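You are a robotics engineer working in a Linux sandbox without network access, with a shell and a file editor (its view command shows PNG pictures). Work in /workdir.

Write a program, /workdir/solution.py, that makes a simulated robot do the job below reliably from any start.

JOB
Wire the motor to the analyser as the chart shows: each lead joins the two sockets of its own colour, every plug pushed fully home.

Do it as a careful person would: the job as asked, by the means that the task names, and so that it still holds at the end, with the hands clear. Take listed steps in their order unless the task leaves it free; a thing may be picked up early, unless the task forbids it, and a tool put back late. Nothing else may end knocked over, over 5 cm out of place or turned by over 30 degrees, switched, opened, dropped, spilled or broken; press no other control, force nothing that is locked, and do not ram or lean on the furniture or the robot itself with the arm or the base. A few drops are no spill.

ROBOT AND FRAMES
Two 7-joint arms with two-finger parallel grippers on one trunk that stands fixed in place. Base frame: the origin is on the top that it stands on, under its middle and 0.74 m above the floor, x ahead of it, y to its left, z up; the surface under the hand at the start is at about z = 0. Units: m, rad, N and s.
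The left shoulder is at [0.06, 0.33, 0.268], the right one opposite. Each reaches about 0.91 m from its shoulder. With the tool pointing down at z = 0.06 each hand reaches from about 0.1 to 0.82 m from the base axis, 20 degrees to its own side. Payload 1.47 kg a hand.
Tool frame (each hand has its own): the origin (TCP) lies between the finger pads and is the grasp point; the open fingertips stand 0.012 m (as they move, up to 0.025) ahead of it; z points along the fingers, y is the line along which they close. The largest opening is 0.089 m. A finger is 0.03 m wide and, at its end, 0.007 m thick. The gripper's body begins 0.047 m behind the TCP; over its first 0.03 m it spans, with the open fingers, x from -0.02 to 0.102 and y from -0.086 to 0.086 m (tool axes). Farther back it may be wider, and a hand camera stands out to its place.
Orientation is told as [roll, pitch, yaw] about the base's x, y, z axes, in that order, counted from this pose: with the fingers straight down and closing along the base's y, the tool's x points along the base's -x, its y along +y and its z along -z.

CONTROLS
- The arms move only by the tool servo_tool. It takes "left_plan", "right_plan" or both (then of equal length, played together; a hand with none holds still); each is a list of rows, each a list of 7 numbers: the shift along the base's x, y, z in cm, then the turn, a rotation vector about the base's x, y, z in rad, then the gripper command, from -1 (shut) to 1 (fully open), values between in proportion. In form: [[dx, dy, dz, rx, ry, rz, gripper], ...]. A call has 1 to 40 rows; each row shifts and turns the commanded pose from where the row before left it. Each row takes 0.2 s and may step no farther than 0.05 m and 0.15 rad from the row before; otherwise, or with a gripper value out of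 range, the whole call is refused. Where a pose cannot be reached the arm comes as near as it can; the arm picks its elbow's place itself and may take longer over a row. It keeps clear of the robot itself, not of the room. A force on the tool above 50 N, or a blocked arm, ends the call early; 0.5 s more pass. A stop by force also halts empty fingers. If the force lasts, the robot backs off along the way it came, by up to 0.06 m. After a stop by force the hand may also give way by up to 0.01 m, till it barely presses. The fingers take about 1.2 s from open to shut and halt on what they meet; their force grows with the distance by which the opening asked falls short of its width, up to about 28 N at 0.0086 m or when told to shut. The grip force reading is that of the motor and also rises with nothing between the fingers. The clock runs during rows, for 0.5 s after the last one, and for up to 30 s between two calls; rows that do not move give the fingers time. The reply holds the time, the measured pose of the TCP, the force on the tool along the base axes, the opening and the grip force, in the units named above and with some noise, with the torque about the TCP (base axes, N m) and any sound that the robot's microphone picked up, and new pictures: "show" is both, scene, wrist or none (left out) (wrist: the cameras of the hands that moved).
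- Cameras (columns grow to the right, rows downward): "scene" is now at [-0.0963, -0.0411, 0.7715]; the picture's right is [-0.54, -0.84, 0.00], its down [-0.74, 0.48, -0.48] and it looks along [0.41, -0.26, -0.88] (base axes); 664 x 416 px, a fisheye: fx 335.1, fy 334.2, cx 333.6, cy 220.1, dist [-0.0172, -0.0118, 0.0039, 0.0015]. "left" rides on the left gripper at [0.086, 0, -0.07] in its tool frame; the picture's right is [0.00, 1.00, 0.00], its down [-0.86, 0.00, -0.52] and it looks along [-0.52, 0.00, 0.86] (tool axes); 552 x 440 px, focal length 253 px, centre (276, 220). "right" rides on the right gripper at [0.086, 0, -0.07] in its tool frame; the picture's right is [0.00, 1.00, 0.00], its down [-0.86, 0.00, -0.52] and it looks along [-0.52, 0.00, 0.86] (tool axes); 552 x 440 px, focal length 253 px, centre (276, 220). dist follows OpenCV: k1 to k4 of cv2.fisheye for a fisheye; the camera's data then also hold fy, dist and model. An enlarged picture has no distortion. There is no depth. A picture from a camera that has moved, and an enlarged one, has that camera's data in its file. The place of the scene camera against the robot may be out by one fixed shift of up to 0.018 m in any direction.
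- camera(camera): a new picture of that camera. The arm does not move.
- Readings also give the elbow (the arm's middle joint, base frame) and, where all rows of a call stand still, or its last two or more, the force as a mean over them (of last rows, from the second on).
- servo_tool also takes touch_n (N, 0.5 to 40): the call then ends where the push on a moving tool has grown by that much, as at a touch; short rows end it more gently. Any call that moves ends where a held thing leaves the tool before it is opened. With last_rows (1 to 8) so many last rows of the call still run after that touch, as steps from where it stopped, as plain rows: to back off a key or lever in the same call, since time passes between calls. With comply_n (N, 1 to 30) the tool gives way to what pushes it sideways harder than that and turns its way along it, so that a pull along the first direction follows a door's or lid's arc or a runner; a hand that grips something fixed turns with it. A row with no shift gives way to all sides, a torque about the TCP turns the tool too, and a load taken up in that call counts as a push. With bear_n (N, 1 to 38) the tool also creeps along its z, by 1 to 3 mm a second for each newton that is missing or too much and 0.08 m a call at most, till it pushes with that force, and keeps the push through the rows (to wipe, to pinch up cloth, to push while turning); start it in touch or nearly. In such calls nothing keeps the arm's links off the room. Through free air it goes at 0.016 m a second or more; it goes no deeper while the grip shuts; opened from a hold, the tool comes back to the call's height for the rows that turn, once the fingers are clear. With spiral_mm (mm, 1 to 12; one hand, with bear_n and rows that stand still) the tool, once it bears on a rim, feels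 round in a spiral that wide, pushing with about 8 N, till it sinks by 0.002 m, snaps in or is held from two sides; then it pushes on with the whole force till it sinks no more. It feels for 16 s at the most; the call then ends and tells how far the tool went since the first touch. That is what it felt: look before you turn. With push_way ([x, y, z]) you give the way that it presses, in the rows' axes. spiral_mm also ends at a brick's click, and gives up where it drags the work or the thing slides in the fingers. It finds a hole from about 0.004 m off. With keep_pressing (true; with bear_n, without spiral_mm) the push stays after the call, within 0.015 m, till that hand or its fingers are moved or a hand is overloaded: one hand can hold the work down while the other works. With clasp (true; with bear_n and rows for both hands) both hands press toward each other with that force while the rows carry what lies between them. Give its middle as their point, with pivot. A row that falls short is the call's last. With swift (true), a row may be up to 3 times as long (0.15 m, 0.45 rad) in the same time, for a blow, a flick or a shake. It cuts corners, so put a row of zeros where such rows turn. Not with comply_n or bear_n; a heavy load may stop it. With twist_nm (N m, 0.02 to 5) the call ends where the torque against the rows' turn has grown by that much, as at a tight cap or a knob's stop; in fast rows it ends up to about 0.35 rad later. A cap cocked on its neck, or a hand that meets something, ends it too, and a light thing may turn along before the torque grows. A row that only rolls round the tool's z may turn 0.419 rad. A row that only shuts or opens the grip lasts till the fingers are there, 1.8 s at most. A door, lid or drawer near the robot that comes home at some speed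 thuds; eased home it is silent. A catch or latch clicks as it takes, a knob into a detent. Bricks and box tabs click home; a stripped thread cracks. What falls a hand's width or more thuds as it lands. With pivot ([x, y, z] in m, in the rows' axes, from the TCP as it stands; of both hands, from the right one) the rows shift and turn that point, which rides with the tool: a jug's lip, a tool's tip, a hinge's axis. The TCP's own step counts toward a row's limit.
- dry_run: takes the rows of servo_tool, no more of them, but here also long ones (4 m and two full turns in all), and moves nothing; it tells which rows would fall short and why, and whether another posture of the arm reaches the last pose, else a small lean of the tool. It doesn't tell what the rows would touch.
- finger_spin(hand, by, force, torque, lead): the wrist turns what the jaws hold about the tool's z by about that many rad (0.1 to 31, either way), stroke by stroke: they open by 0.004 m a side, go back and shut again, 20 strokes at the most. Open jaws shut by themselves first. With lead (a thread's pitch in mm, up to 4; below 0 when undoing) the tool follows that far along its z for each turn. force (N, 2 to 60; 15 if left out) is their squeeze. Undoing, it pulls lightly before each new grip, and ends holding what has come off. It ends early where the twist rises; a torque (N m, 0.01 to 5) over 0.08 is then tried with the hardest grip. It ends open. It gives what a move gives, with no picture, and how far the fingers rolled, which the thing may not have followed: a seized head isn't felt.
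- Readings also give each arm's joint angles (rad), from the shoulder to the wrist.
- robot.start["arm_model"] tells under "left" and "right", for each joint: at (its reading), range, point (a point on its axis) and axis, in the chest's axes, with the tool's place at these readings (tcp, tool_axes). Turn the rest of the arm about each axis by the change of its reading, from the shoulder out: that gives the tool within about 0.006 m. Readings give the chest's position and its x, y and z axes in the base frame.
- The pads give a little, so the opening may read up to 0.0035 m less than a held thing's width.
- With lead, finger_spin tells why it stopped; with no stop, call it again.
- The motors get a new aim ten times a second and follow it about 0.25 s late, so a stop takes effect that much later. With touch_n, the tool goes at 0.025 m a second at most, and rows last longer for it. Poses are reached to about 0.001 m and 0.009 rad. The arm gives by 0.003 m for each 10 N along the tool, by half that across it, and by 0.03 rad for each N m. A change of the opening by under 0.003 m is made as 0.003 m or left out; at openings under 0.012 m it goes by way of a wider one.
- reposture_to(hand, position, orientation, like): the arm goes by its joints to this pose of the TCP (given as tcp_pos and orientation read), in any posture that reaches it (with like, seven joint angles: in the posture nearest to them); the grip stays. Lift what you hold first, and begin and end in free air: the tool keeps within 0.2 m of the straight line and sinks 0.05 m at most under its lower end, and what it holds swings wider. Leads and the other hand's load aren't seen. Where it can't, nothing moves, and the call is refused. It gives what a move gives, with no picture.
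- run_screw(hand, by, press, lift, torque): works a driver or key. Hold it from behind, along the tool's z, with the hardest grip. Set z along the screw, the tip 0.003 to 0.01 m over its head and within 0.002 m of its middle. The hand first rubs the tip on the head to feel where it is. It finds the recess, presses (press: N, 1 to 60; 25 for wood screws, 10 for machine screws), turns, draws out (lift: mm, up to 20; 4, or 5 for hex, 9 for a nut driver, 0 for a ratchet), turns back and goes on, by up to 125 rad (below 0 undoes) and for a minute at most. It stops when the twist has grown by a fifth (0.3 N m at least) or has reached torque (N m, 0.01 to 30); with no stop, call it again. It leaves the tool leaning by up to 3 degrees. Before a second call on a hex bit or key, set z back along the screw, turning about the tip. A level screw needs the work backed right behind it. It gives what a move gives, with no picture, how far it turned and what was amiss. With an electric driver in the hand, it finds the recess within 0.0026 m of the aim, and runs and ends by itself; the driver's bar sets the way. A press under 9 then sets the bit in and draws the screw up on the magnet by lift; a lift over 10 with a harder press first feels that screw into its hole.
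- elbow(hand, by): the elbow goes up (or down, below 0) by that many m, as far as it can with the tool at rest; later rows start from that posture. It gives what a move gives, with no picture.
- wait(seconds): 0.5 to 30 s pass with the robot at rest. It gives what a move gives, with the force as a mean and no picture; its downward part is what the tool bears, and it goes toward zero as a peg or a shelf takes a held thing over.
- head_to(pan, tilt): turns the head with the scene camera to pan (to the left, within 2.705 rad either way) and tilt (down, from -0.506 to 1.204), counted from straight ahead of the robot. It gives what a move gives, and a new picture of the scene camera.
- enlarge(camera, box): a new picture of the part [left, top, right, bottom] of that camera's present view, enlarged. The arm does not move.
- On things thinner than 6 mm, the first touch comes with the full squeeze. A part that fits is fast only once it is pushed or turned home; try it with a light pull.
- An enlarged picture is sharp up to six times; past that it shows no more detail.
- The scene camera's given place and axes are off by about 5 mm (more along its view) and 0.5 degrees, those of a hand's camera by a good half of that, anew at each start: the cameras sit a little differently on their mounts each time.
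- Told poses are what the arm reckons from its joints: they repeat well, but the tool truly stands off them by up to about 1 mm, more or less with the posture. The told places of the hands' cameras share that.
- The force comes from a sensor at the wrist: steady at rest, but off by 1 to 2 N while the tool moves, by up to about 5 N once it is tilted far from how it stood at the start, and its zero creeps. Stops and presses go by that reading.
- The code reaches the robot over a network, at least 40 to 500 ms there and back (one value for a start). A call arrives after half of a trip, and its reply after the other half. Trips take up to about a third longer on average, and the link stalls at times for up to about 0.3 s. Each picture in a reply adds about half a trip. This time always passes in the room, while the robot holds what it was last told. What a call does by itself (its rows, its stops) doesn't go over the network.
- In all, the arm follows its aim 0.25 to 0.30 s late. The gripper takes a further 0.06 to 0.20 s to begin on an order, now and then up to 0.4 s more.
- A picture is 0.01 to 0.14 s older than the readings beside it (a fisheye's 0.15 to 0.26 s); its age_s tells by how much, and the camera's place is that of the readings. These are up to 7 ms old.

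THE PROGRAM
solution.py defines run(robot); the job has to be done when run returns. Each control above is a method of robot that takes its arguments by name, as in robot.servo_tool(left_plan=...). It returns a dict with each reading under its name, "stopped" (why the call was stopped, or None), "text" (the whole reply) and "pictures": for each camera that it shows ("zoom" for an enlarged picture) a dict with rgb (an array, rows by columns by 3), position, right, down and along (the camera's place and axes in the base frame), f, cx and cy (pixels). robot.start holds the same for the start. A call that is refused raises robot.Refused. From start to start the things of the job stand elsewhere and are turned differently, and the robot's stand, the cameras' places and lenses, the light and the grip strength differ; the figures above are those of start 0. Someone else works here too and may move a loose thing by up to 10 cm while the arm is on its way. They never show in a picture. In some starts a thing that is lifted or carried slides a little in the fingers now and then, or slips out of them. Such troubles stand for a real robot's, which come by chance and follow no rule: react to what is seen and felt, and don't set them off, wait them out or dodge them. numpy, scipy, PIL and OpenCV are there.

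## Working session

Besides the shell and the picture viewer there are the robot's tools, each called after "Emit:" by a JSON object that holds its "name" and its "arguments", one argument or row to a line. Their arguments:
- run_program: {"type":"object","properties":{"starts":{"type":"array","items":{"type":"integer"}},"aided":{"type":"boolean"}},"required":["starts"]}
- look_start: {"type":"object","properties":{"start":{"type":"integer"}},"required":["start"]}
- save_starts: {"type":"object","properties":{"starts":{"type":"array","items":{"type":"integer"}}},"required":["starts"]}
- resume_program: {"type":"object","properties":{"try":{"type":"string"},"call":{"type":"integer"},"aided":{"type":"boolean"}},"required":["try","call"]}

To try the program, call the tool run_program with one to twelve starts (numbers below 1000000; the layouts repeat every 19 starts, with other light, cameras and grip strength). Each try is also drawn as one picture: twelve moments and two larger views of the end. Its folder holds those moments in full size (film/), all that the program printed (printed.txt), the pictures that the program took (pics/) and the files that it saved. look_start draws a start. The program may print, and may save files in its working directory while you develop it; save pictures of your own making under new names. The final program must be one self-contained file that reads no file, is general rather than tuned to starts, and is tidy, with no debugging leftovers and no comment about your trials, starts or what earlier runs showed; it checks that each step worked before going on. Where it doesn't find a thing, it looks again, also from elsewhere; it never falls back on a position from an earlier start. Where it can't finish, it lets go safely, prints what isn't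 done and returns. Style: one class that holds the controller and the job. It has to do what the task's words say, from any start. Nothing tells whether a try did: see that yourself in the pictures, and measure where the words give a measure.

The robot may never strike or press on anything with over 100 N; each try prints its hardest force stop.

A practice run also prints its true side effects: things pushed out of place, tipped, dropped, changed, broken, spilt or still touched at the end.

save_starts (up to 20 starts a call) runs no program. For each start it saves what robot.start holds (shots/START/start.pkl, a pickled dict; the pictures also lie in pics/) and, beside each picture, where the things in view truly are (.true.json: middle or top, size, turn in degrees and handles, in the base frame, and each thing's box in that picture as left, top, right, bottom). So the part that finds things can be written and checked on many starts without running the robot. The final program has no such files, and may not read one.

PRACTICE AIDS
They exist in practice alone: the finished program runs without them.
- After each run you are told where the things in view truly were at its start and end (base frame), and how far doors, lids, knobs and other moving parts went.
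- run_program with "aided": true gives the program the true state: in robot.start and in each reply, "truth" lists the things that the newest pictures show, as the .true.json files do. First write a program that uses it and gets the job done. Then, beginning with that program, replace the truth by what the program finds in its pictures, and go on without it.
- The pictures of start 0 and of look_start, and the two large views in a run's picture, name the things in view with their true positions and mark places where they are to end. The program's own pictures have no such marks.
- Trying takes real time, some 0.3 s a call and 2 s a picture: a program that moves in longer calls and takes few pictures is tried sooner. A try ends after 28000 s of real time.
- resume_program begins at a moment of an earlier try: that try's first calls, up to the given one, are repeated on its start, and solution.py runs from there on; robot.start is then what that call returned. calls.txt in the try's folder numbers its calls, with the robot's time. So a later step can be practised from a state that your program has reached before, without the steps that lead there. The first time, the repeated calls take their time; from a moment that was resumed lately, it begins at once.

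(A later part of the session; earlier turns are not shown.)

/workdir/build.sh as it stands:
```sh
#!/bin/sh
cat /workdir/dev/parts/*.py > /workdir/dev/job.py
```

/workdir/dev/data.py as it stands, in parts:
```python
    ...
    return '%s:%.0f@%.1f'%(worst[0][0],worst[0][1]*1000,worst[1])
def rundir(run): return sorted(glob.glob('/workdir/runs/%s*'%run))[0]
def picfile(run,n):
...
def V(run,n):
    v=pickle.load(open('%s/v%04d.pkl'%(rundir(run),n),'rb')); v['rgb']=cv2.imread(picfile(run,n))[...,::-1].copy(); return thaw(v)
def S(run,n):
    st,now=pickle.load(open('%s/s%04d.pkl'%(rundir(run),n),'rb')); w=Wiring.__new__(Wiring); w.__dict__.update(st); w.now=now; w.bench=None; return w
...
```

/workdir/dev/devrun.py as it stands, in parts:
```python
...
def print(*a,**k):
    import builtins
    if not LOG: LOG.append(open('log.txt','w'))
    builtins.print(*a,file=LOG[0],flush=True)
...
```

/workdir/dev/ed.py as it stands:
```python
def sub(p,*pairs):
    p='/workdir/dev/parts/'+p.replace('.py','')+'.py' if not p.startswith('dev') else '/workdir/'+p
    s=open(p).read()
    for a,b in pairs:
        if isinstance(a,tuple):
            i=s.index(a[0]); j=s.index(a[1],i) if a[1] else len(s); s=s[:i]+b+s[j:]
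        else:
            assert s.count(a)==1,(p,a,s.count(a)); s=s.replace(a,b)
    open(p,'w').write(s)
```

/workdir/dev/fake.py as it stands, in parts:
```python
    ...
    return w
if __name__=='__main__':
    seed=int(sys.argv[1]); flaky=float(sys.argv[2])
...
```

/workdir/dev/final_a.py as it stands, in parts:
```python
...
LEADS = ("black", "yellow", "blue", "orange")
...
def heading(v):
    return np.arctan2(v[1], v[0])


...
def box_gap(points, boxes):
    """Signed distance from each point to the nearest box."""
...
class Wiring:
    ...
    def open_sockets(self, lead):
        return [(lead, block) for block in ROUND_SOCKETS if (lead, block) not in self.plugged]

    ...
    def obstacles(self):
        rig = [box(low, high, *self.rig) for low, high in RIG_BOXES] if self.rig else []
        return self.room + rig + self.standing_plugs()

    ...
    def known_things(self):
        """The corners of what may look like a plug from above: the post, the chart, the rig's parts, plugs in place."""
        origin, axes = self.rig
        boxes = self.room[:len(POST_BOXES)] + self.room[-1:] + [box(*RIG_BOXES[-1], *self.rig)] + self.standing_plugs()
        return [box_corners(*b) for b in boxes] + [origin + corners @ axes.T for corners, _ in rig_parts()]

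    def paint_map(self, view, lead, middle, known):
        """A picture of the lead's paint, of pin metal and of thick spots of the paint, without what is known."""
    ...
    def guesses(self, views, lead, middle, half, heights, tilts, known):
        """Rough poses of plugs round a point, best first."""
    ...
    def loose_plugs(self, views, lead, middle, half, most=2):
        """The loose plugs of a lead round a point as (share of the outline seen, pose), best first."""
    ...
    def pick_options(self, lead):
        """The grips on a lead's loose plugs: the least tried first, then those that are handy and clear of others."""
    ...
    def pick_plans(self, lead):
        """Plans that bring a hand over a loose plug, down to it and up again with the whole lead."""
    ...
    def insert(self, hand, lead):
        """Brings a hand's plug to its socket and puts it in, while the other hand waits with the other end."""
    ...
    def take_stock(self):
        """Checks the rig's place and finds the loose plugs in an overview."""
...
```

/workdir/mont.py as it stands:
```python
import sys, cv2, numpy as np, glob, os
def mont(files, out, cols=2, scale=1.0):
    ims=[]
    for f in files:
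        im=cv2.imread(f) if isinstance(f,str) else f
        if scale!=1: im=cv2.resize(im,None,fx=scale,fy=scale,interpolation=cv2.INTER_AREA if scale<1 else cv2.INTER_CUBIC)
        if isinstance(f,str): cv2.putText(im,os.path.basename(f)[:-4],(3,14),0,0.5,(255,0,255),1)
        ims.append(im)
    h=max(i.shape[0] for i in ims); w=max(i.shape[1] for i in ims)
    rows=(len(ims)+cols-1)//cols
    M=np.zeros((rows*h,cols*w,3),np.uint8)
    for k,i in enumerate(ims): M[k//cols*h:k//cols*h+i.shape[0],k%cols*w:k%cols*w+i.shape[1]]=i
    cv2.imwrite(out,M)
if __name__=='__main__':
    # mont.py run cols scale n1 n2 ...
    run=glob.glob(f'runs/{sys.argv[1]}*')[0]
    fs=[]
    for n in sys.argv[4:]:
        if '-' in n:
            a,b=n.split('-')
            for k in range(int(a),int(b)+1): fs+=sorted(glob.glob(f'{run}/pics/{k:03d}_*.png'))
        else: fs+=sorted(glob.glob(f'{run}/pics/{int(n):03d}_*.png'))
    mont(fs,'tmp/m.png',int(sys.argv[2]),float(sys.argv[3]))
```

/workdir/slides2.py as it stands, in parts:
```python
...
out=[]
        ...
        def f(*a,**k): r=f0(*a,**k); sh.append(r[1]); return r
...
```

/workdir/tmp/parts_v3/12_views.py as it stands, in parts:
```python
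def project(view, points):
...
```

```bash
cd /workdir; grep -v "press\|peck\|look" runs/069_start1022/log.txt | cut -c1-200 | sed -n 50,110p; python3 - <<'E'
import cv2,numpy as np
d='runs/068_start1022/pics/'
ims=[cv2.resize(cv2.imread(d+f),(700,700)) for f in ('020_zoom.png','021_zoom.png')]
cv2.imwrite('tmp/m.png',np.hstack(ims))
E
```

```text
#429 t760 == 
#431 t760 stock bla2c yel2 blu0 ora0 0.8s
#434 t763 == yellow
#438 t769 spot [0.2345 0.3148 0.0066] h-178 t-0.1 r2 [0.63 0.35] | err [1.5 1.2 0.6] true yaw182 tilt0
#444 t787 PICKED yellow [ 0.   -0.35  0.03] [('left', 0.0129)]
#445 t788 == yellow
#459 t821 hanging [ 14. -21.  -5.] tilt5 to41 x8 [0.8  0.8  0.38] | err [-0.1 -0.4  1.6] true yaw-76 tilt86
#465 t831 close [0. 0. 0.] [0.32] flat0.00 | err [-0.1 -0.4  1.6] true yaw-76 tilt86
#469 t835 CAUGHT right w0.0135 [-11.7 0.0 30.8] b34.9 | err [ 0.7 -0.3  0.9] true yaw-83 tilt89
#470 t837 == yellow
#484 t866 HANDED left
#485 t868 == yellow
#505 t917 hanging [  5. -16.  -0.] tilt27 to-87 x104 [0.8  0.82 0.6 ] | err [1.2 1.8 0.6] true yaw102 tilt63
#511 t928 close [ 0. -0.  0.] [0.55] flat0.00 | err [1.2 1.8 0.6] true yaw102 tilt63
#515 t932 CAUGHT left w0.0129 [-10.6 0.0 30.9] b35.1 | err [0.1 1.3 0.8] true yaw117 tilt89
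#516 t933 == yellow
   #569 ['heard: snap']
#575 t1025 IN ('yellow', 'motor') | err [0.2 0.2 0. ] true yaw34 tilt89
#580 t1039 == yellow
   #626 ['heard: snap']
#632 t1118 IN ('yellow', 'analyser') | err [-0.6 -0.1  0. ] true yaw-11 tilt89
#641 t1140 GAPS left blu 0.0(0.14) ora 0.0(0.26) yel 0.0(0.28)
#645 t1146 GAPS right blu 0.0(0.15) ora 0.0(0.16) yel 0.0(0.29)
#646 t1147 == 
#648 t1147 stock bla2c yel0 blu0 ora0 0.5s
#651 t1149 == black
#652 t1149 FAIL Run no black plug can be reached ['advance:1890', 'pick_up:1455']
#657 t1156 GAPS left blu 0.0(0.15) ora 0.0(0.24) yel 0.0(0.28)
#661 t1162 GAPS right blu 0.0(0.15) ora 0.0(0.19) yel 0.0(0.28)
#662 t1163 == 
#664 t1163 stock bla1 yel0 blu0 ora0 0.4s
#667 t1166 == black
#668 t1166 FAIL Run no black plug can be reached ['advance:1890', 'pick_up:1455']
#673 t1172 GAPS left blu 0.0(0.13) ora 0.0(0.26) yel 0.0(0.30)
#677 t1179 GAPS right blu 0.0(0.15) ora 0.0(0.19) yel 0.0(0.28)
#678 t1180 == 
#680 t1180 stock bla2c yel0 blu0 ora0 0.5s
#683 t1183 == black
#684 t1183 FAIL Run no black plug can be reached ['advance:1890', 'pick_up:1455']
#689 t1190 GAPS left blu 0.0(0.13) ora 0.0(0.25) yel 0.0(0.26)
#693 t1196 GAPS right blu 0.0(0.15) ora 0.0(0.18) yel 0.0(0.26)
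#694 t1197 == 
#696 t1197 stock bla2c yel0 blu0 ora0 0.5s
#699 t1199 == black
   #708 refused reposture_to it found no way there; nothing moved {'hand': 'left', 'position': [0.182, 0.249, 0.207], 'orientation': [0.0, 0.0, 1.571], 'like': [0.203, -1.389, 0.257, 2.931, 0.252, 1.5
   #709 refused reposture_to it found no way there; nothing moved {'hand': 'left', 'position': [0.182, 0.249, 0.207], 'orientation': [0.0, 0.0, 1.571], 'like': [0.203, -1.389, 0.257, 2.931, 0.252, 1.5
   #710 refused reposture_to it found no way there; nothing moved {'hand': 'left', 'position': [0.182, 0.249, 0.207], 'orientation': [0.0, 0.0, 1.571], 'like': [0.203, -1.389, 0.257, 2.931, 0.252, 1.5
#710 t1216 FAIL Ref it found no way there; nothing moved ['travel:957', 'reposture:940', 'reposture:940', 'reposture:935']
#728 t1244 spot [0.1654 -0.2446 0.0069] h149 t-2.2 r1 [0.81 0.51] | err [1.1 1.  0.4] true yaw149 tilt0
#734 t1263 PICKED black [3.14 0.35 0.03] [('left', 0.0168)]
#735 t1264 == black
#750 t1302 hanging [-19. -18.  -8.] tilt6 to125 x70 [0.67 0.54 0.56] | err [-1.1  1.3 -1.9] true yaw251 tilt85
#751 t1304 turning 0.00 -> 0.42
#762 t1330 hanging [ -9. -20. -11.] tilt5 to141 x101 [0.59 0.57 0.6 ] | err [-0.9  1.7 -1. ] true yaw-78 tilt86
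#768 t1341 close [0. 0. 0.] [0.63] flat0.01 | err [-0.9  1.7 -1. ] true yaw-78 tilt86
#772 t1346 CAUGHT right w0.0168 [-10.9 0.0 31.0] b34.7 | err [-0.1  2.5 -1.9] true yaw-74 tilt89
#773 t1348 == black
#787 t1378 HANDED left
#788 t1379 == black
#799 t1399 hanging [ 42. -26.   3.] tilt29 to151 x164 [0.74 0.69 0.72] | err [ 0.8  0.1 -1.3] true yaw-22 tilt61
#800 t1402 turning 0.00 -> -1.23
```

View /workdir/tmp/m.png

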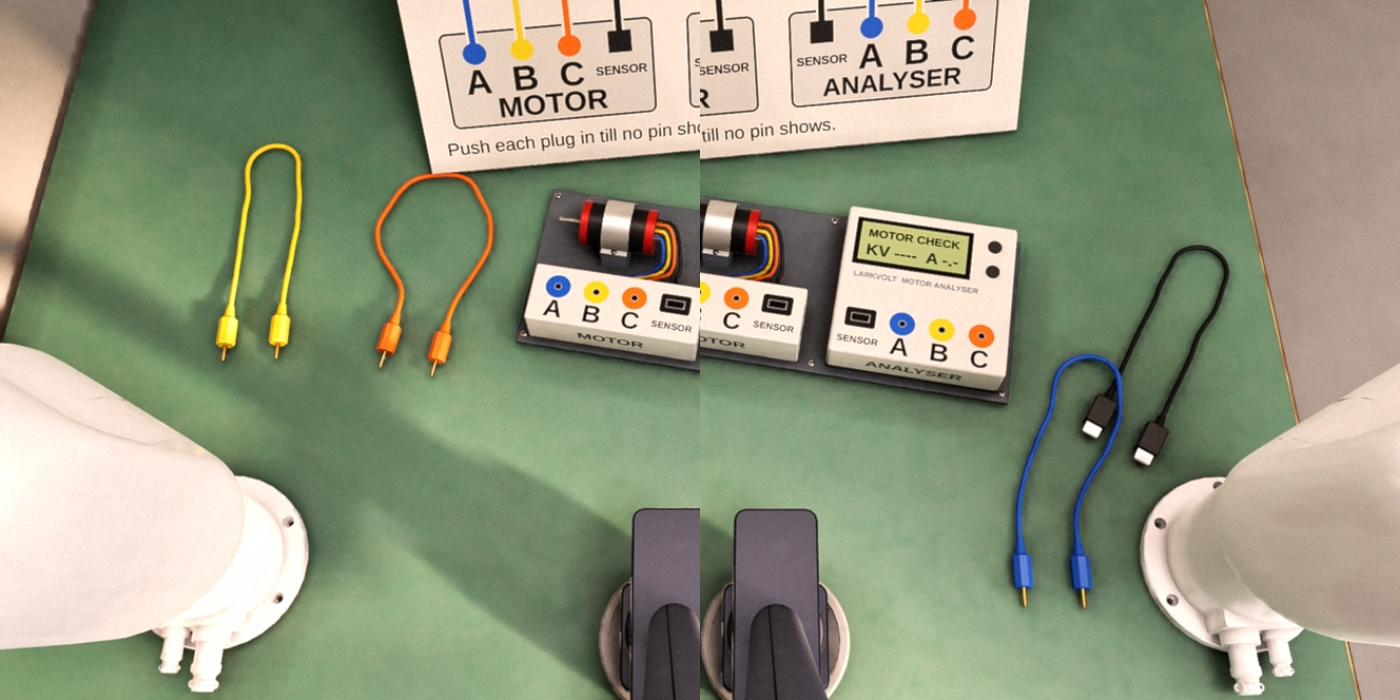

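```bash
cd /workdir; cat > tmp/a.py <<'E'
import sys; sys.path.insert(0,'/workdir/dev')
from data import *
for n in (21,651,667,683,699):
    w=S('069_start1022',n); w.troubles=(RuntimeError,)
    print(n,[ (p[0].round(3),np.degrees(heading(p[1][:,2])).round()) for p,v in w.loose['black']], w.tried[-3:] and [(a,b) for a,b,c in w.tried if a=='black'])
    opts=w.pick_options('black'); print(len(opts))
    t=time.time(); P=list(islice(w.pick_plans('black'),10)); print([(p.hand,np.round(p.manner,2),round(p.room,4),p.plug[0].round(3)) for p in P],time.time()-t)
w=S('069_start1022',646)
for n in (647,648):
    v=V('069_start1022',n)
    print([(round(s,2),p[0].round(3)) for s,p in w.loose_plugs([v],'black',np.array([0.25,0,0]),(0.32,0.52))])
ims=[V('069_start1022',n)['rgb'][...,::-1] for n in (647,648)]
cv2.imwrite('tmp/m.png',np.hstack([cv2.resize(i,(700,700)) for i in ims]))
E
python3 tmp/a.py
```

```text
21 [(array([ 0.165, -0.248,  0.006]), np.float64(149.0)), (array([ 0.214, -0.018,  0.01 ]), np.float64(-96.0))] []
40
[('left', array([3.14, 0.35, 0.03]), np.float64(0.01), array([ 0.165, -0.248,  0.006])), ('left', array([ 0.  , -0.35,  0.03]), np.float64(0.0101), array([ 0.165, -0.248,  0.006])), ('left', array([3.14, 0.35, 0.02]), np.float64(0.01), array([ 0.165, -0.248,  0.006])), ('left', array([ 0.  , -0.35,  0.02]), np.float64(0.0101), array([ 0.165, -0.248,  0.006])), ('right', array([3.14, 0.7 , 0.03]), np.float64(0.0115), array([ 0.165, -0.248,  0.006])), ('right', array([ 0.  , -0.7 ,  0.03]), np.float64(0.0049), array([ 0.165, -0.248,  0.006])), ('right', array([3.14, 0.7 , 0.02]), np.float64(0.0115), array([ 0.165, -0.248,  0.006])), ('right', array([ 0.  , -0.7 ,  0.02]), np.float64(0.0049), array([ 0.165, -0.248,  0.006]))] 0.6227576732635498
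651 [(array([ 0.222, -0.042,  0.009]), np.float64(-44.0)), (array([ 0.237, -0.023,  0.007]), np.float64(131.0))] []
0
[] 0.22719979286193848
667 [(array([ 0.224, -0.043,  0.009]), np.float64(-45.0))] [('black', None), ('black', None)]
0
[] 0.11210513114929199
683 [(array([ 0.224, -0.043,  0.009]), np.float64(-44.0)), (array([ 0.238, -0.023,  0.007]), np.float64(131.0))] [('black', None), ('black', None), ('black', None)]
0
[] 0.22603368759155273
699 [(array([ 0.224, -0.043,  0.009]), np.float64(-44.0)), (array([ 0.237, -0.023,  0.007]), np.float64(131.0))] [('black', None), ('black', None), ('black', None), ('black', None), ('black', None)]
0
[] 0.2265150547027588
[(np.float64(0.59), array([ 0.222, -0.042,  0.009]))]
[(np.float64(0.31), array([ 0.237, -0.023,  0.007]))]
```

View /workdir/tmp/m.png

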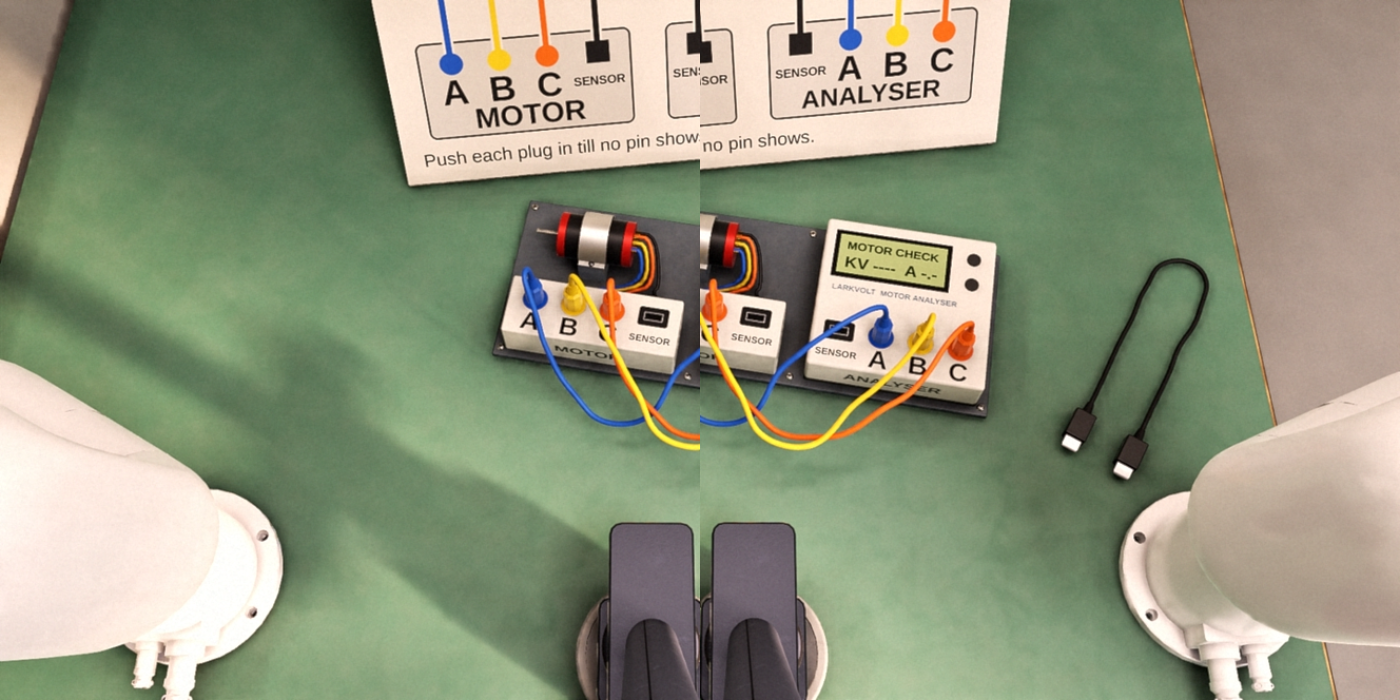

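```bash
cd /workdir; sed -n 1,110p dev/parts/14_vision.py; cat dev/parts/12_views.py; cat > tmp/a.py <<'E'
import sys; sys.path.insert(0,'/workdir/dev')
from data import *
w=S('069_start1022',646)
v=V('069_start1022',648)
mid=np.array([0.25,0,0])
_,m=w.paint_map(v,'black',mid,w.known_things())
G=w.guesses([v],'black',mid,(0.32,0.52),[0.0065],(0,0.33),w.known_things())
print([(p.round(3),np.degrees(heading(R[:,2])).round()) for p,R in G])
for p in ([0.165,-0.248,0.006],):
    uv=project(v,np.array(p)+[0.01,-0.006,0]); print(uv, v['rgb'][int(uv[1]),int(uv[0])], v['image'][int(uv[1]),int(uv[0])], m[int(uv[1]),int(uv[0])])
cv2.imwrite('tmp/m.png',np.hstack([cv2.resize(i,(700,700)) for i in (np.uint8(v['image'][...,::-1].clip(0,1)*255),np.uint8(m[...,::-1].clip(0,1)*255))]))
E
python3 tmp/a.py
```

```text
def ramp(value, start, end):
    return np.clip((value - start) / (end - start), 0, 1)


def paint(colours, name):
    """How surely colours (red, green, blue from 0 to 1) are of a paint; 0 where nothing is seen."""
    flat = np.nan_to_num(colours, nan=1.0).astype(np.float32).reshape(-1, 1, 3)
    hue, saturation, value = cv2.cvtColor(flat, cv2.COLOR_RGB2HSV).reshape(-1, 3).T.reshape((3,) + colours.shape[:-1])

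    def hued(name):
        a, b, c, d = HUES[name]
        return ramp((hue - a) % 360, 0, b - a) * ramp((hue - a) % 360, d - a, c - a)

    green = hued("green") * ramp(saturation, 0.08, 0.2) * ramp(saturation * value, 0.02, 0.05)
    vivid = ramp(saturation, 0.3, 0.5) * ramp(saturation * value, 0.1, 0.2)
    if name == "green":
        return green
    if name == "black":
        return ramp(value, 0.5, 0.33) * (1 - green) * (1 - vivid)
    if name == "silver":
        return ramp(value, 0.08, 0.2) * (1 - green) * (1 - vivid)
    if name == "white":
        return ramp(value, 0.4, 0.6) * ramp(saturation, 0.3, 0.18)
    if name == "vivid":
        return vivid * (1 - green)
    if name == "gold":
        return hued(name) * ramp(saturation, 0.1, 0.3)
    return hued(name) * vivid


def levelled(rgb):
    """A picture's colours as if it were exposed for the green table."""
    image = np.float32(rgb) / 255
    coarse = image[::6, ::6]
    table = coarse[paint(coarse, "green") > 0.8][:, 1]
    return image * float(np.clip(0.45 / np.median(table), 0.5, 1.6)) if len(table) > 100 else image


def circle(corners):
    angles = (np.arange(corners) + 0.5) * 2 * np.pi / corners
    return np.column_stack([np.cos(angles), np.sin(angles)])


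def oblong(half_x, half_y, rounding):
    return np.sign(circle(12)) * (half_x - rounding, half_y - rounding) + rounding * circle(12)


def solid(*sections):
    """The corners of a convex part from its cross-sections, each a z and an outline."""
    return np.array([(x, y, z) for z, outline in sections for x, y in outline])


def plug_parts(lead):
    """A plug's body, boot and pin from the middle of its shoulder, z along the pin and y across its wider side."""
    boot = solid((-0.0342, 0.00285 * circle(12)), (-0.024, 0.0043 * circle(12))), lead
    if lead == "black":
        body, end = oblong(0.006, 0.0085, 0.0012), oblong(0.0051, 0.0076, 0.0006)
        tongue = oblong(0.00225, 0.006, 0.0003)
        return [(solid((-0.024, end), (-0.023, body), (-0.001, body), (0, end)), lead), boot,
                (solid((0, tongue), (0.0075, tongue), (0.009, tongue * (0.6, 0.9))), "silver")]
    body, pin = 0.00704 * circle(8), 0.0018 * circle(12)
    return [(solid((-0.0242, 0.74 * body), (-0.022, body), (-0.0012, body), (0, 0.9 * body)), lead), boot,
            (solid((0, pin), (0.0118, pin), (0.0137, 0.68 * pin)), "gold")]


def telling_parts(lead):
    """Two sets of parts that show where a held plug is. A black plug's rear face gleams and is left out."""
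    (body, _), (boot, _), pin = plug_parts(lead)
    if lead != "black":
        return [(body, SHADED[lead]), (boot, SHADED[lead]), pin], [pin]
    front = np.maximum(body, (-1, -1, -0.014)), lead
    return [front, pin], [front]


def socket_marks(y, flat):
    """The rim and the hole of the socket at a place along the row."""
    rim = oblong(0.008, 0.0118, 0.002) if flat else 0.0098 * circle(24)
    hole = oblong(0.0026, 0.0066, 0.0002) if flat else 0.0023 * circle(12)
    return (solid((FACE, rim + (ROW, y))), "black" if flat else "ring"), (solid((FACE, hole + (ROW, y))), "hole")


def rig_parts():
    """The marks on the rig's white faces: sockets, keys and display."""
    sockets = [socket_marks(y, False)[0] for places in ROUND_SOCKETS.values() for y in places]
    sockets += [socket_marks(y, True)[0] for y in FLAT_SOCKETS.values()]
    keys = [0.005 * circle(16) + (x, -0.128) for x in (0.0195, 0.0415)]
    display = oblong(0.0205, 0.046, 0.0001) + (0.031, -0.066)
    return sockets + [(solid((FACE, mark)), "black") for mark in (*keys, display)]


def outline(view, parts, pose):
    """Points on a thing's outline in a view: their places on the thing, outward normals and parts' numbers."""
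    p, R = pose
    pixel = np.linalg.norm(p - view["position"]) / view["f"]
    hulls = []
    for corners, _ in parts:
        uv = project(view, corners @ R.T + p).clip(-1e4, 1e4).astype(np.float32)
        order = cv2.convexHull(uv, returnPoints=False)[:, 0]
        way = np.roll(uv[order], -1, 0) - uv[order]
        hulls.append((corners[order], uv[order], np.linalg.norm(way, axis=1), unit(way)[:, ::-1] * (1, -1)))
    found = []
    for k, (corners, uv, length, normal) in enumerate(hulls):
        ends = np.cumsum(length)
        at = np.arange(0.5, ends[-1], max(0.001 / pixel, 1.5))
        side = np.searchsorted(ends, at)
        back = ((ends[side] - at) / np.maximum(length[side], 1e-9))[:, None]
        after = (side + 1) % len(uv)
        spots = uv[after] + back * (uv[side] - uv[after])
        clear = np.ones(len(at), bool)

def project(view, points):
    x, y, z = np.moveaxis((points - view["position"]) @ view["axes"], -1, 0)
    if view.get("model") == "fisheye":
        r = np.maximum(np.hypot(x, y), 1e-9)
        angle = np.arctan2(r, z)
        scale = angle * np.polyval(np.r_[view["dist"][::-1], 1], angle ** 2) / r
    else:
        scale = 1 / np.maximum(z, 1e-6)
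    return np.stack([view["f"] * x * scale + view["cx"], view.get("fy", view["f"]) * y * scale + view["cy"]], -1)


def corrected(view, error):
    """The view with its camera shifted and turned on its mount."""
    mount = view["mount"]
    return dict(view, position=view["position"] + mount @ error[:3], axes=turned(mount @ error[3:]) @ view["axes"])


def sample(view, points, image=None):
    """What the picture shows at points of the room; NaN outside the picture."""
    uv = (project(view, points) - 0.5).astype(np.float32).reshape(-1, points.shape[-2], 2)
    image = view["image"] if image is None else image
    out = cv2.remap(image, np.clip(uv, -9, 9999), None, cv2.INTER_LINEAR, borderValue=(np.nan,) * 3)
    return out.reshape(points.shape[:-1] + image.shape[2:])

[(array([ 0.237, -0.021,  0.006]), np.float64(129.0)), (array([ 0.235,  0.037, -0.001]), np.float64(26.0)), (array([ 0.205, -0.149,  0.001]), np.float64(-61.0)), (array([ 0.224,  0.01 , -0.001]), np.float64(55.0)), (array([ 0.257, -0.05 ,  0.006]), np.float64(-52.0)), (array([ 0.215, -0.026,  0.006]), np.float64(76.0)), (array([ 0.226, -0.014, -0.   ]), np.float64(-56.0)), (array([ 0.361, -0.01 ,  0.004]), np.float64(-1.0)), (array([ 0.217, -0.067,  0.002]), np.float64(32.0)), (array([ 0.216, -0.068,  0.002]), np.float64(28.0)), (array([ 0.202, -0.047,  0.006]), np.float64(-148.0))]
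[360.2678 403.7591] [59 48 42] [0.2027 0.1649 0.1443] [1.     0.     0.5562]
```

View /workdir/tmp/m.png

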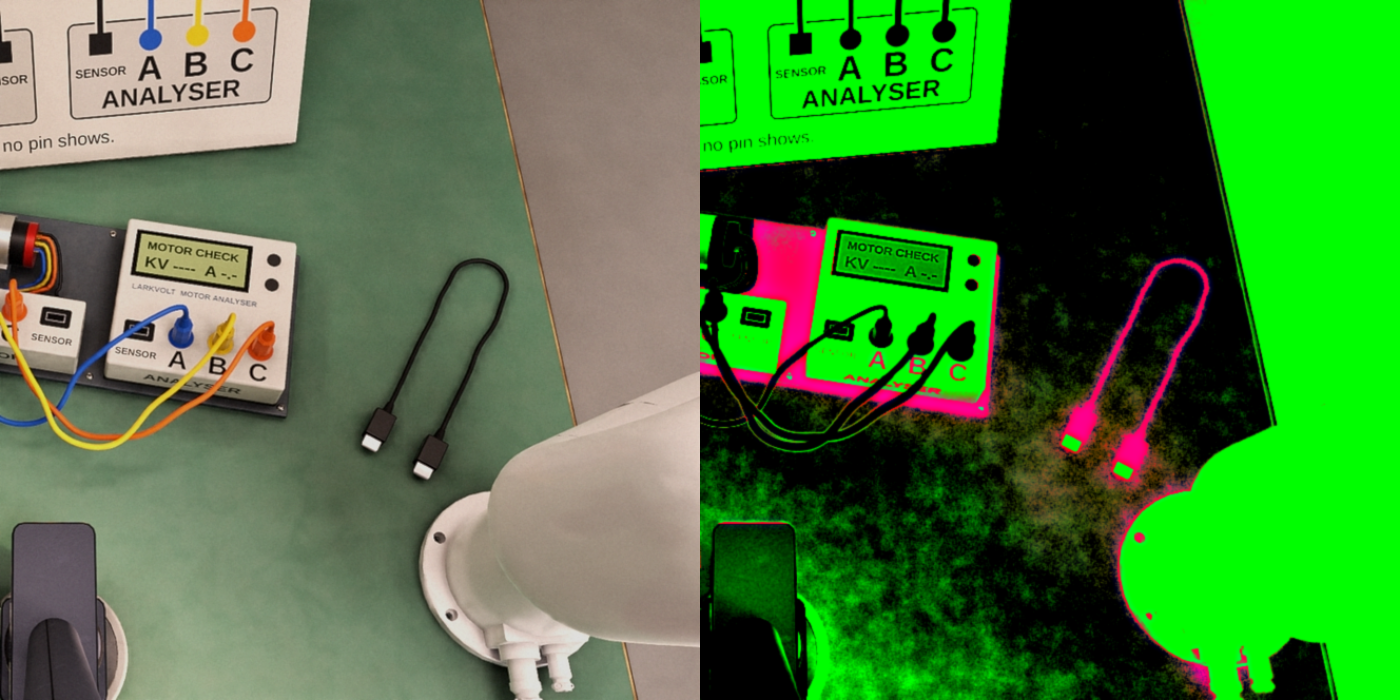

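```bash
cd /workdir; cp -r dev/parts dev/parts_bak_final_a; cat > tmp/ev.py <<'E'
import sys; sys.path.insert(0,'/workdir/dev')
from data import *
from multiprocessing import Pool
def one(d):
    run=d[5:]; out=[]
    L=open(d+'/log.txt').read().split('\n')
    for l in L:
        a=l.split()
        if len(a)>2 and a[2]=='stock':
            n=int(a[0][1:])
            try:
                w=S(run,max(s for s in (int(f[-8:-4]) for f in glob.glob(d+'/s*.pkl')) if s<=n)); views=[V(run,n-1),V(run,n)]
            except Exception as e: continue
            w.overview=lambda:views; w.random=np.random.default_rng(0)
            try: w.take_stock()
            except Exception as e: continue
            T={}
            for v in views:
                for t in v['truth'] or []:
                    if 'plug' in t['name']: T[t['name']]=np.array(t['centre'])
            for lead in LEADS:
                if len(w.open_sockets(lead))<2: continue
                tr=[c for k,c in T.items() if k.startswith(lead.replace('black','sensor'))]
                good=sum(any(np.linalg.norm((p-0.011*R[:,2]-c)[:2])<0.012 for c in tr) for (p,R),_ in w.loose[lead])
                out.append((run,n,lead,len(tr),good,len(w.loose[lead])-good))
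    return out
if __name__=='__main__':
    D=[d for p in sys.argv[1:] for d in sorted(glob.glob('runs/%s*'%p))]
    R=sum(Pool(8).map(one,D),[])
    for lead in LEADS:
        r=np.array([x[3:] for x in R if x[2]==lead]); print(lead,len(r),r.sum(0),'none',((r[:,1]==0)&(r[:,0]>0)).sum())
    print([x for x in R if x[4]<min(x[3],2)][:60])
E
nproc; time python3 tmp/ev.py 064 065 066 069
```

```text
2
black 59 [59 52 65] none 7
yellow 94 [94 94 94] none 0
blue 85 [85 85 85] none 0
orange 140 [140 140 140] none 0
[('069_start1022', 20, 'black', 1, 0, 2), ('069_start1022', 223, 'black', 1, 0, 2), ('069_start1022', 431, 'black', 1, 0, 2), ('069_start1022', 648, 'black', 1, 0, 2), ('069_start1022', 664, 'black', 1, 0, 1), ('069_start1022', 680, 'black', 1, 0, 2), ('069_start1022', 696, 'black', 1, 0, 2)]
real	0m59.081s
user	1m52.285s
sys	0m4.093s
```

```bash
cd /workdir; python3 - <<'E'
s=open('tmp/ev.py').read()
s=s.replace("T[t['name']]=np.array(t['centre'])","T[t['name']+str(np.round(t['centre'],2))]=np.array(t['centre'])")
s=s.replace("for v in views:\n                for t","for v in views[1:]:\n                for t").replace("Pool(8)","Pool(2)")
open('tmp/ev.py','w').write(s)
E
python3 tmp/ev.py 063 064 065 066 069
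cd dev; python3 - <<'E'
from ed import sub
sub('50_find',("""        spots, rank = grid[tuple(cells.T)], thick[tuple(cells.T)]
""","""        spots = grid[tuple(cells.T)]
        rank = thick[tuple(cells.T)] + (box_gap(spots, self.obstacles()) > 0.004)
"""),('''        """Rough poses of plugs round a point, best first."""''','''        """Rough poses of plugs round a point, best first. Spots on the rig, whose foot is dark, are tried last."""'''))
E
cd ..; ./build.sh; python3 tmp/ev.py 063 064 065 066 069
```

```text
black 59 [118 105  12] none 6
yellow 94 [185 185   3] none 0
blue 85 [170 170   0] none 0
orange 140 [280 280   0] none 0
[('069_start1022', 20, 'black', 2, 1, 1), ('069_start1022', 223, 'black', 2, 0, 2), ('069_start1022', 431, 'black', 2, 0, 2), ('069_start1022', 648, 'black', 2, 0, 2), ('069_start1022', 664, 'black', 2, 0, 1), ('069_start1022', 680, 'black', 2, 0, 2), ('069_start1022', 696, 'black', 2, 0, 2)]
black 59 [118 118   0] none 0
yellow 94 [185 185   3] none 0
blue 85 [170 170   0] none 0
orange 140 [280 280   0] none 0
[]
```

```bash
cd /workdir; for r in 069_start1023 069_start206 069_start1019 069_start1007; do echo $r; grep -B3 -A3 "blocked\|FAIL" runs/$r/log.txt | grep -v "press\|peck\|look " | cut -c1-220 | head -48; done
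```

```text
069_start1023
#235 t400 == yellow
#240 t411 spot [0.2017 0.3648 0.0066] h162 t1.3 r2 [0.83 0.68] | err [0.2 1.8 0.8] true yaw162 tilt0
#247 t429 SWUNG right [ 1.25  1.03 -0.05  0.75  0.4   1.39 -1.69] [ 1.41  1.08 -0.49  0.73  0.78  1.48 -1.79]
#247 t429   blocked arm:12@0.0 [ 1.41  1.08 -0.49  0.73  0.78  1.48 -1.79]
#247 t429 FAIL Run the arm's way is not free ['advance:1890', 'pick_up:1473', 'carry:1429', 'glide:909']
#250 t433 == yellow
#255 t439 SWUNG right [ 1.3   1.16 -0.44  0.38  0.75  1.66 -1.66] [ 1.19  1.09  0.14  0.49  0.22  1.56 -1.58]
#255 t439   blocked arm:16@0.5 [ 1.19  1.09  0.14  0.49  0.22  1.56 -1.58]
#255 t439 FAIL Run the arm's way is not free ['advance:1894', 'catch:1551', 'present:1494', 'carry:1429', 'glide:909']
#257 t440 == yellow
#260 t442 SWUNG right [ 1.19  1.09  0.14  0.49  0.22  1.56 -1.58] [ 1.19  1.09  0.14  0.49  0.22  1.56 -1.58]
#260 t442   blocked arm:16@0.5 [ 1.19  1.09  0.14  0.49  0.22  1.56 -1.58]
#260 t442 FAIL Run the arm's way is not free ['advance:1894', 'catch:1551', 'present:1494', 'carry:1429', 'glide:909']
#262 t443 == yellow
#265 t445 SWUNG right [ 1.19  1.09  0.14  0.49  0.22  1.56 -1.58] [ 1.19  1.09  0.14  0.49  0.22  1.56 -1.58]
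#265 t445   blocked arm:16@0.5 [ 1.19  1.09  0.14  0.49  0.22  1.56 -1.58]
#265 t445 FAIL Run the arm's way is not free ['advance:1894', 'catch:1551', 'present:1494', 'carry:1429', 'glide:909']
#267 t446 == yellow
   #270 STRAYED [ 2.06 -1.08 -0.45  1.66 -0.62  2.42  2.55] [1.463, -0.838, -0.476, 1.723, -0.421, 2.155, 2.084]
#276 t478 PUT DOWN
069_start206
   #249 STRAYED [ 1.33  1.21 -0.82  0.32  1.11  1.74 -1.68] [1.297, 1.21, -0.613, 0.3, 0.927, 1.719, -1.658]
   #250 STRAYED [ 1.38  1.23 -1.07  0.37  1.34  1.78 -1.71] [1.353, 1.157, -0.67, 0.422, 0.953, 1.691, -1.702]
#250 t442 SWUNG right [ 1.21  1.2   0.05  0.27  0.3   1.66 -1.57] [ 1.35  1.16 -0.67  0.42  0.95  1.69 -1.7 ]
#250 t442   blocked post3:14@0.1 [ 1.35  1.16 -0.67  0.42  0.95  1.69 -1.7 ]
#250 t442 FAIL Run the arm's way is not free ['advance:1894', 'catch:1551', 'present:1494', 'carry:1429', 'glide:909']
#252 t443 == yellow
   #260 STRAYED [ 1.18  1.21  0.32  0.28  0.05  1.66 -1.53] [1.206, 1.206, 0.091, 0.271, 0.262, 1.669, -1.564]
#260 t451 SWUNG right [ 1.35  1.16 -0.67  0.42  0.95  1.69 -1.7 ] [ 1.21  1.21  0.09  0.27  0.26  1.67 -1.56]
#260 t451   blocked q4:-23@0.6 [ 1.21  1.21  0.09  0.27  0.26  1.67 -1.56]
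#260 t451 FAIL Run the arm's way is not free ['advance:1894', 'catch:1551', 'present:1494', 'carry:1429', 'glide:909']
#262 t453 == yellow
#264 t454 SWUNG right [ 1.21  1.21  0.09  0.27  0.26  1.67 -1.56] [ 1.21  1.21  0.09  0.27  0.26  1.67 -1.56]
#264 t454   blocked q4:-23@0.6 [ 1.21  1.21  0.09  0.27  0.26  1.67 -1.56]
#264 t454 FAIL Run the arm's way is not free ['advance:1894', 'catch:1551', 'present:1494', 'carry:1429', 'glide:909']
#266 t455 == yellow
   #267 refused reposture_to it found no way there; nothing moved {'hand': 'right', 'position': [0.399, -0.018, 0.402], 'orientation': [0.072, -0.279, -2.01], 'like': [1.143, 0.223, -0.381, 1.258, -0.091, 1.91, -0.401]} 
   #267 refused reposture_to it found no way there; nothing moved {'hand': 'right', 'position': [0.332, 0.216, 0.311], 'orientation': [-0.097, -0.075, -1.083], 'like': [1.175, 0.715, -0.145, 0.764, 0.087, 1.789, -0.982]}
--
   #601 stop: stopped in row 2 (right hand): the held thing left the tool; the commanded pose is now the measured one
   #601 ['heard: thud']
#601 t1075   touch 10 [ 0.3153 -0.1344  0.1344] [-0.1  0.3 -0.4]
#601 t1075 FAIL Run stopped in row 2 (right hand): the held thing left the tool; the commanded pose is now the measured one ['advance:1900', 'insert:1772', 'carry:1429', 'glide:916']
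#605 t1081 == orange
#621 t1119 hanging [ 30. -18.   4.] tilt32 to57 x57 [0.81 0.85 0.91] | err [ 0.3 -0.5  0.4] true yaw238 tilt59
#627 t1130 close [-0.  0. -0.] [0.94] flat0.00 | err [ 0.3 -0.5  0.4] true yaw238 tilt59
069_start1019
#93 t186 CAUGHT right w0.0168 [-10.5 0.0 30.8] b34.9 | err [ 0.   1.7 -1.6] true yaw-75 tilt88
#94 t188 == black
#109 t224 SWUNG right [ 2.02 -0.15 -1.42  1.92 -0.08  1.33  0.72] [ 2.02 -0.15 -1.42  1.92 -0.08  1.33  0.72]
#109 t224   blocked chart7:47@0.6 [ 2.02 -0.15 -1.42  1.92 -0.08  1.33  0.72]
#109 t224 FAIL Run the arm's way is not free ['advance:1900', 'insert:1772', 'carry:1429', 'glide:909']
#111 t226 == black
--
#166 t310 IN ('black', 'motor') | err [-1.5  0.4  0.5] true yaw-4 tilt88
#172 t327 == black
#179 t351 SWUNG right [ 2.07 -0.41 -1.34  2.42  0.08  1.21  0.88] [ 2.07 -0.41 -1.34  2.42  0.08  1.21  0.88]
#179 t351   blocked jump:19@0.8 [ 2.07 -0.41 -1.34  2.42  0.08  1.21  0.88]
#179 t351 FAIL Run the arm's way is not free ['advance:1900', 'insert:1772', 'carry:1429', 'glide:909']
#184 t364 == black
   #194 ['heard: pop']
#196 t402 UNPLUGGED left
--
#217 t449 == black
#230 t473 hanging [-9. 15. 23.] tilt62 to116 x149 [0.56 0.76 0.62] | err [-0.7  2.5 -0.7] true yaw-55 tilt28
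#236 t486 close [ 0. -0.  0.] [0.58] flat0.00 | err [-0.7  2.5 -0.7] true yaw-55 tilt28
#239 t492 FAIL Run the black plug is caught askew ['advance:1894', 'catch:1571']
#241 t494 == black
#255 t525 HANDED left
#256 t526 == black
#285 t614 hanging NONE [0.34 0.2  0.09]
#297 t657 TIPPED right [ 0.0049  0.3344 -0.9424]
#298 t657 FAIL Run the black plug is not seen hanging at the catching place ['advance:1894', 'catch:1551', 'present:1503']
#300 t658 == black
#312 t680 hanging [ 6. 71. 24.] tilt52 to-114 x81 [0.76 0.75 0.8 ] | err [ 0.7  0.2 -0. ] true yaw72 tilt38
#318 t692 close [ 0. -0.  0.] [0.58] flat0.00 | err [ 0.7  0.2 -0. ] true yaw72 tilt38
#322 t701 FAIL Run the black plug is caught askew ['advance:1894', 'catch:1571']
#324 t703 == black
#339 t737 HANDED right
#340 t738 == black
#371 t829 hanging NONE [0.19 0.32 0.  ]
#383 t872 TIPPED left [ 0.0018 -0.3333 -0.9428]
#384 t872 FAIL Run the black plug is not seen hanging at the catching place ['advance:1894', 'catch:1551', 'present:1503']
#386 t874 == black
#416 t963 hanging NONE [0.   0.42 0.07]
#428 t1006 TIPPED left [-0.0034 -0.3335 -0.9428]
#429 t1006 FAIL Run the black plug is not seen hanging at the catching place ['advance:1894', 'catch:1551', 'present:1503']
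#431 t1008 == black
#443 t1029 hanging [ 13. -70.  12.] tilt57 to22 x124 [0.63 0.47 0.54] | err [-1.5  1.8 -1.9] true yaw196 tilt31
#444 t1032 turning -0.60 -> -4.07
--
#462 t1072 turning -4.07 -> -4.80
#474 t1099 hanging [-11. -44.   4.] tilt48 to163 x62 [0.31 0.37 0.31] | err [-5.1  4.3 -4.2] true yaw-33 tilt30
#486 t1122 close [-0. -0. -0.] [0.15] flat0.40 | err [-5.1  4.3 -4.2] true yaw-33 tilt30
#494 t1136 FAIL Run the fingers have not shut squarely on the hanging black plug ['advance:1894', 'catch:1567']
069_start1007
#682 t1291 IN ('yellow', 'motor') | err [ 0.4 -0.3 -0. ] true yaw-1 tilt89
#685 t1300   touch 8 [0.444  0.0396 0.1049] [-0.7 -2.2 -2.4]
#692 t1318 FAIL Run the motor's sockets are not seen ['inspect:1840']
#697 t1324 GAPS right blu 0.0(0.24) bla 0.0(0.19) yel 0.0(0.27)
#698 t1326 == 
#701 t1326 stock bla0 yel0 blu0 ora2 0.9s
```

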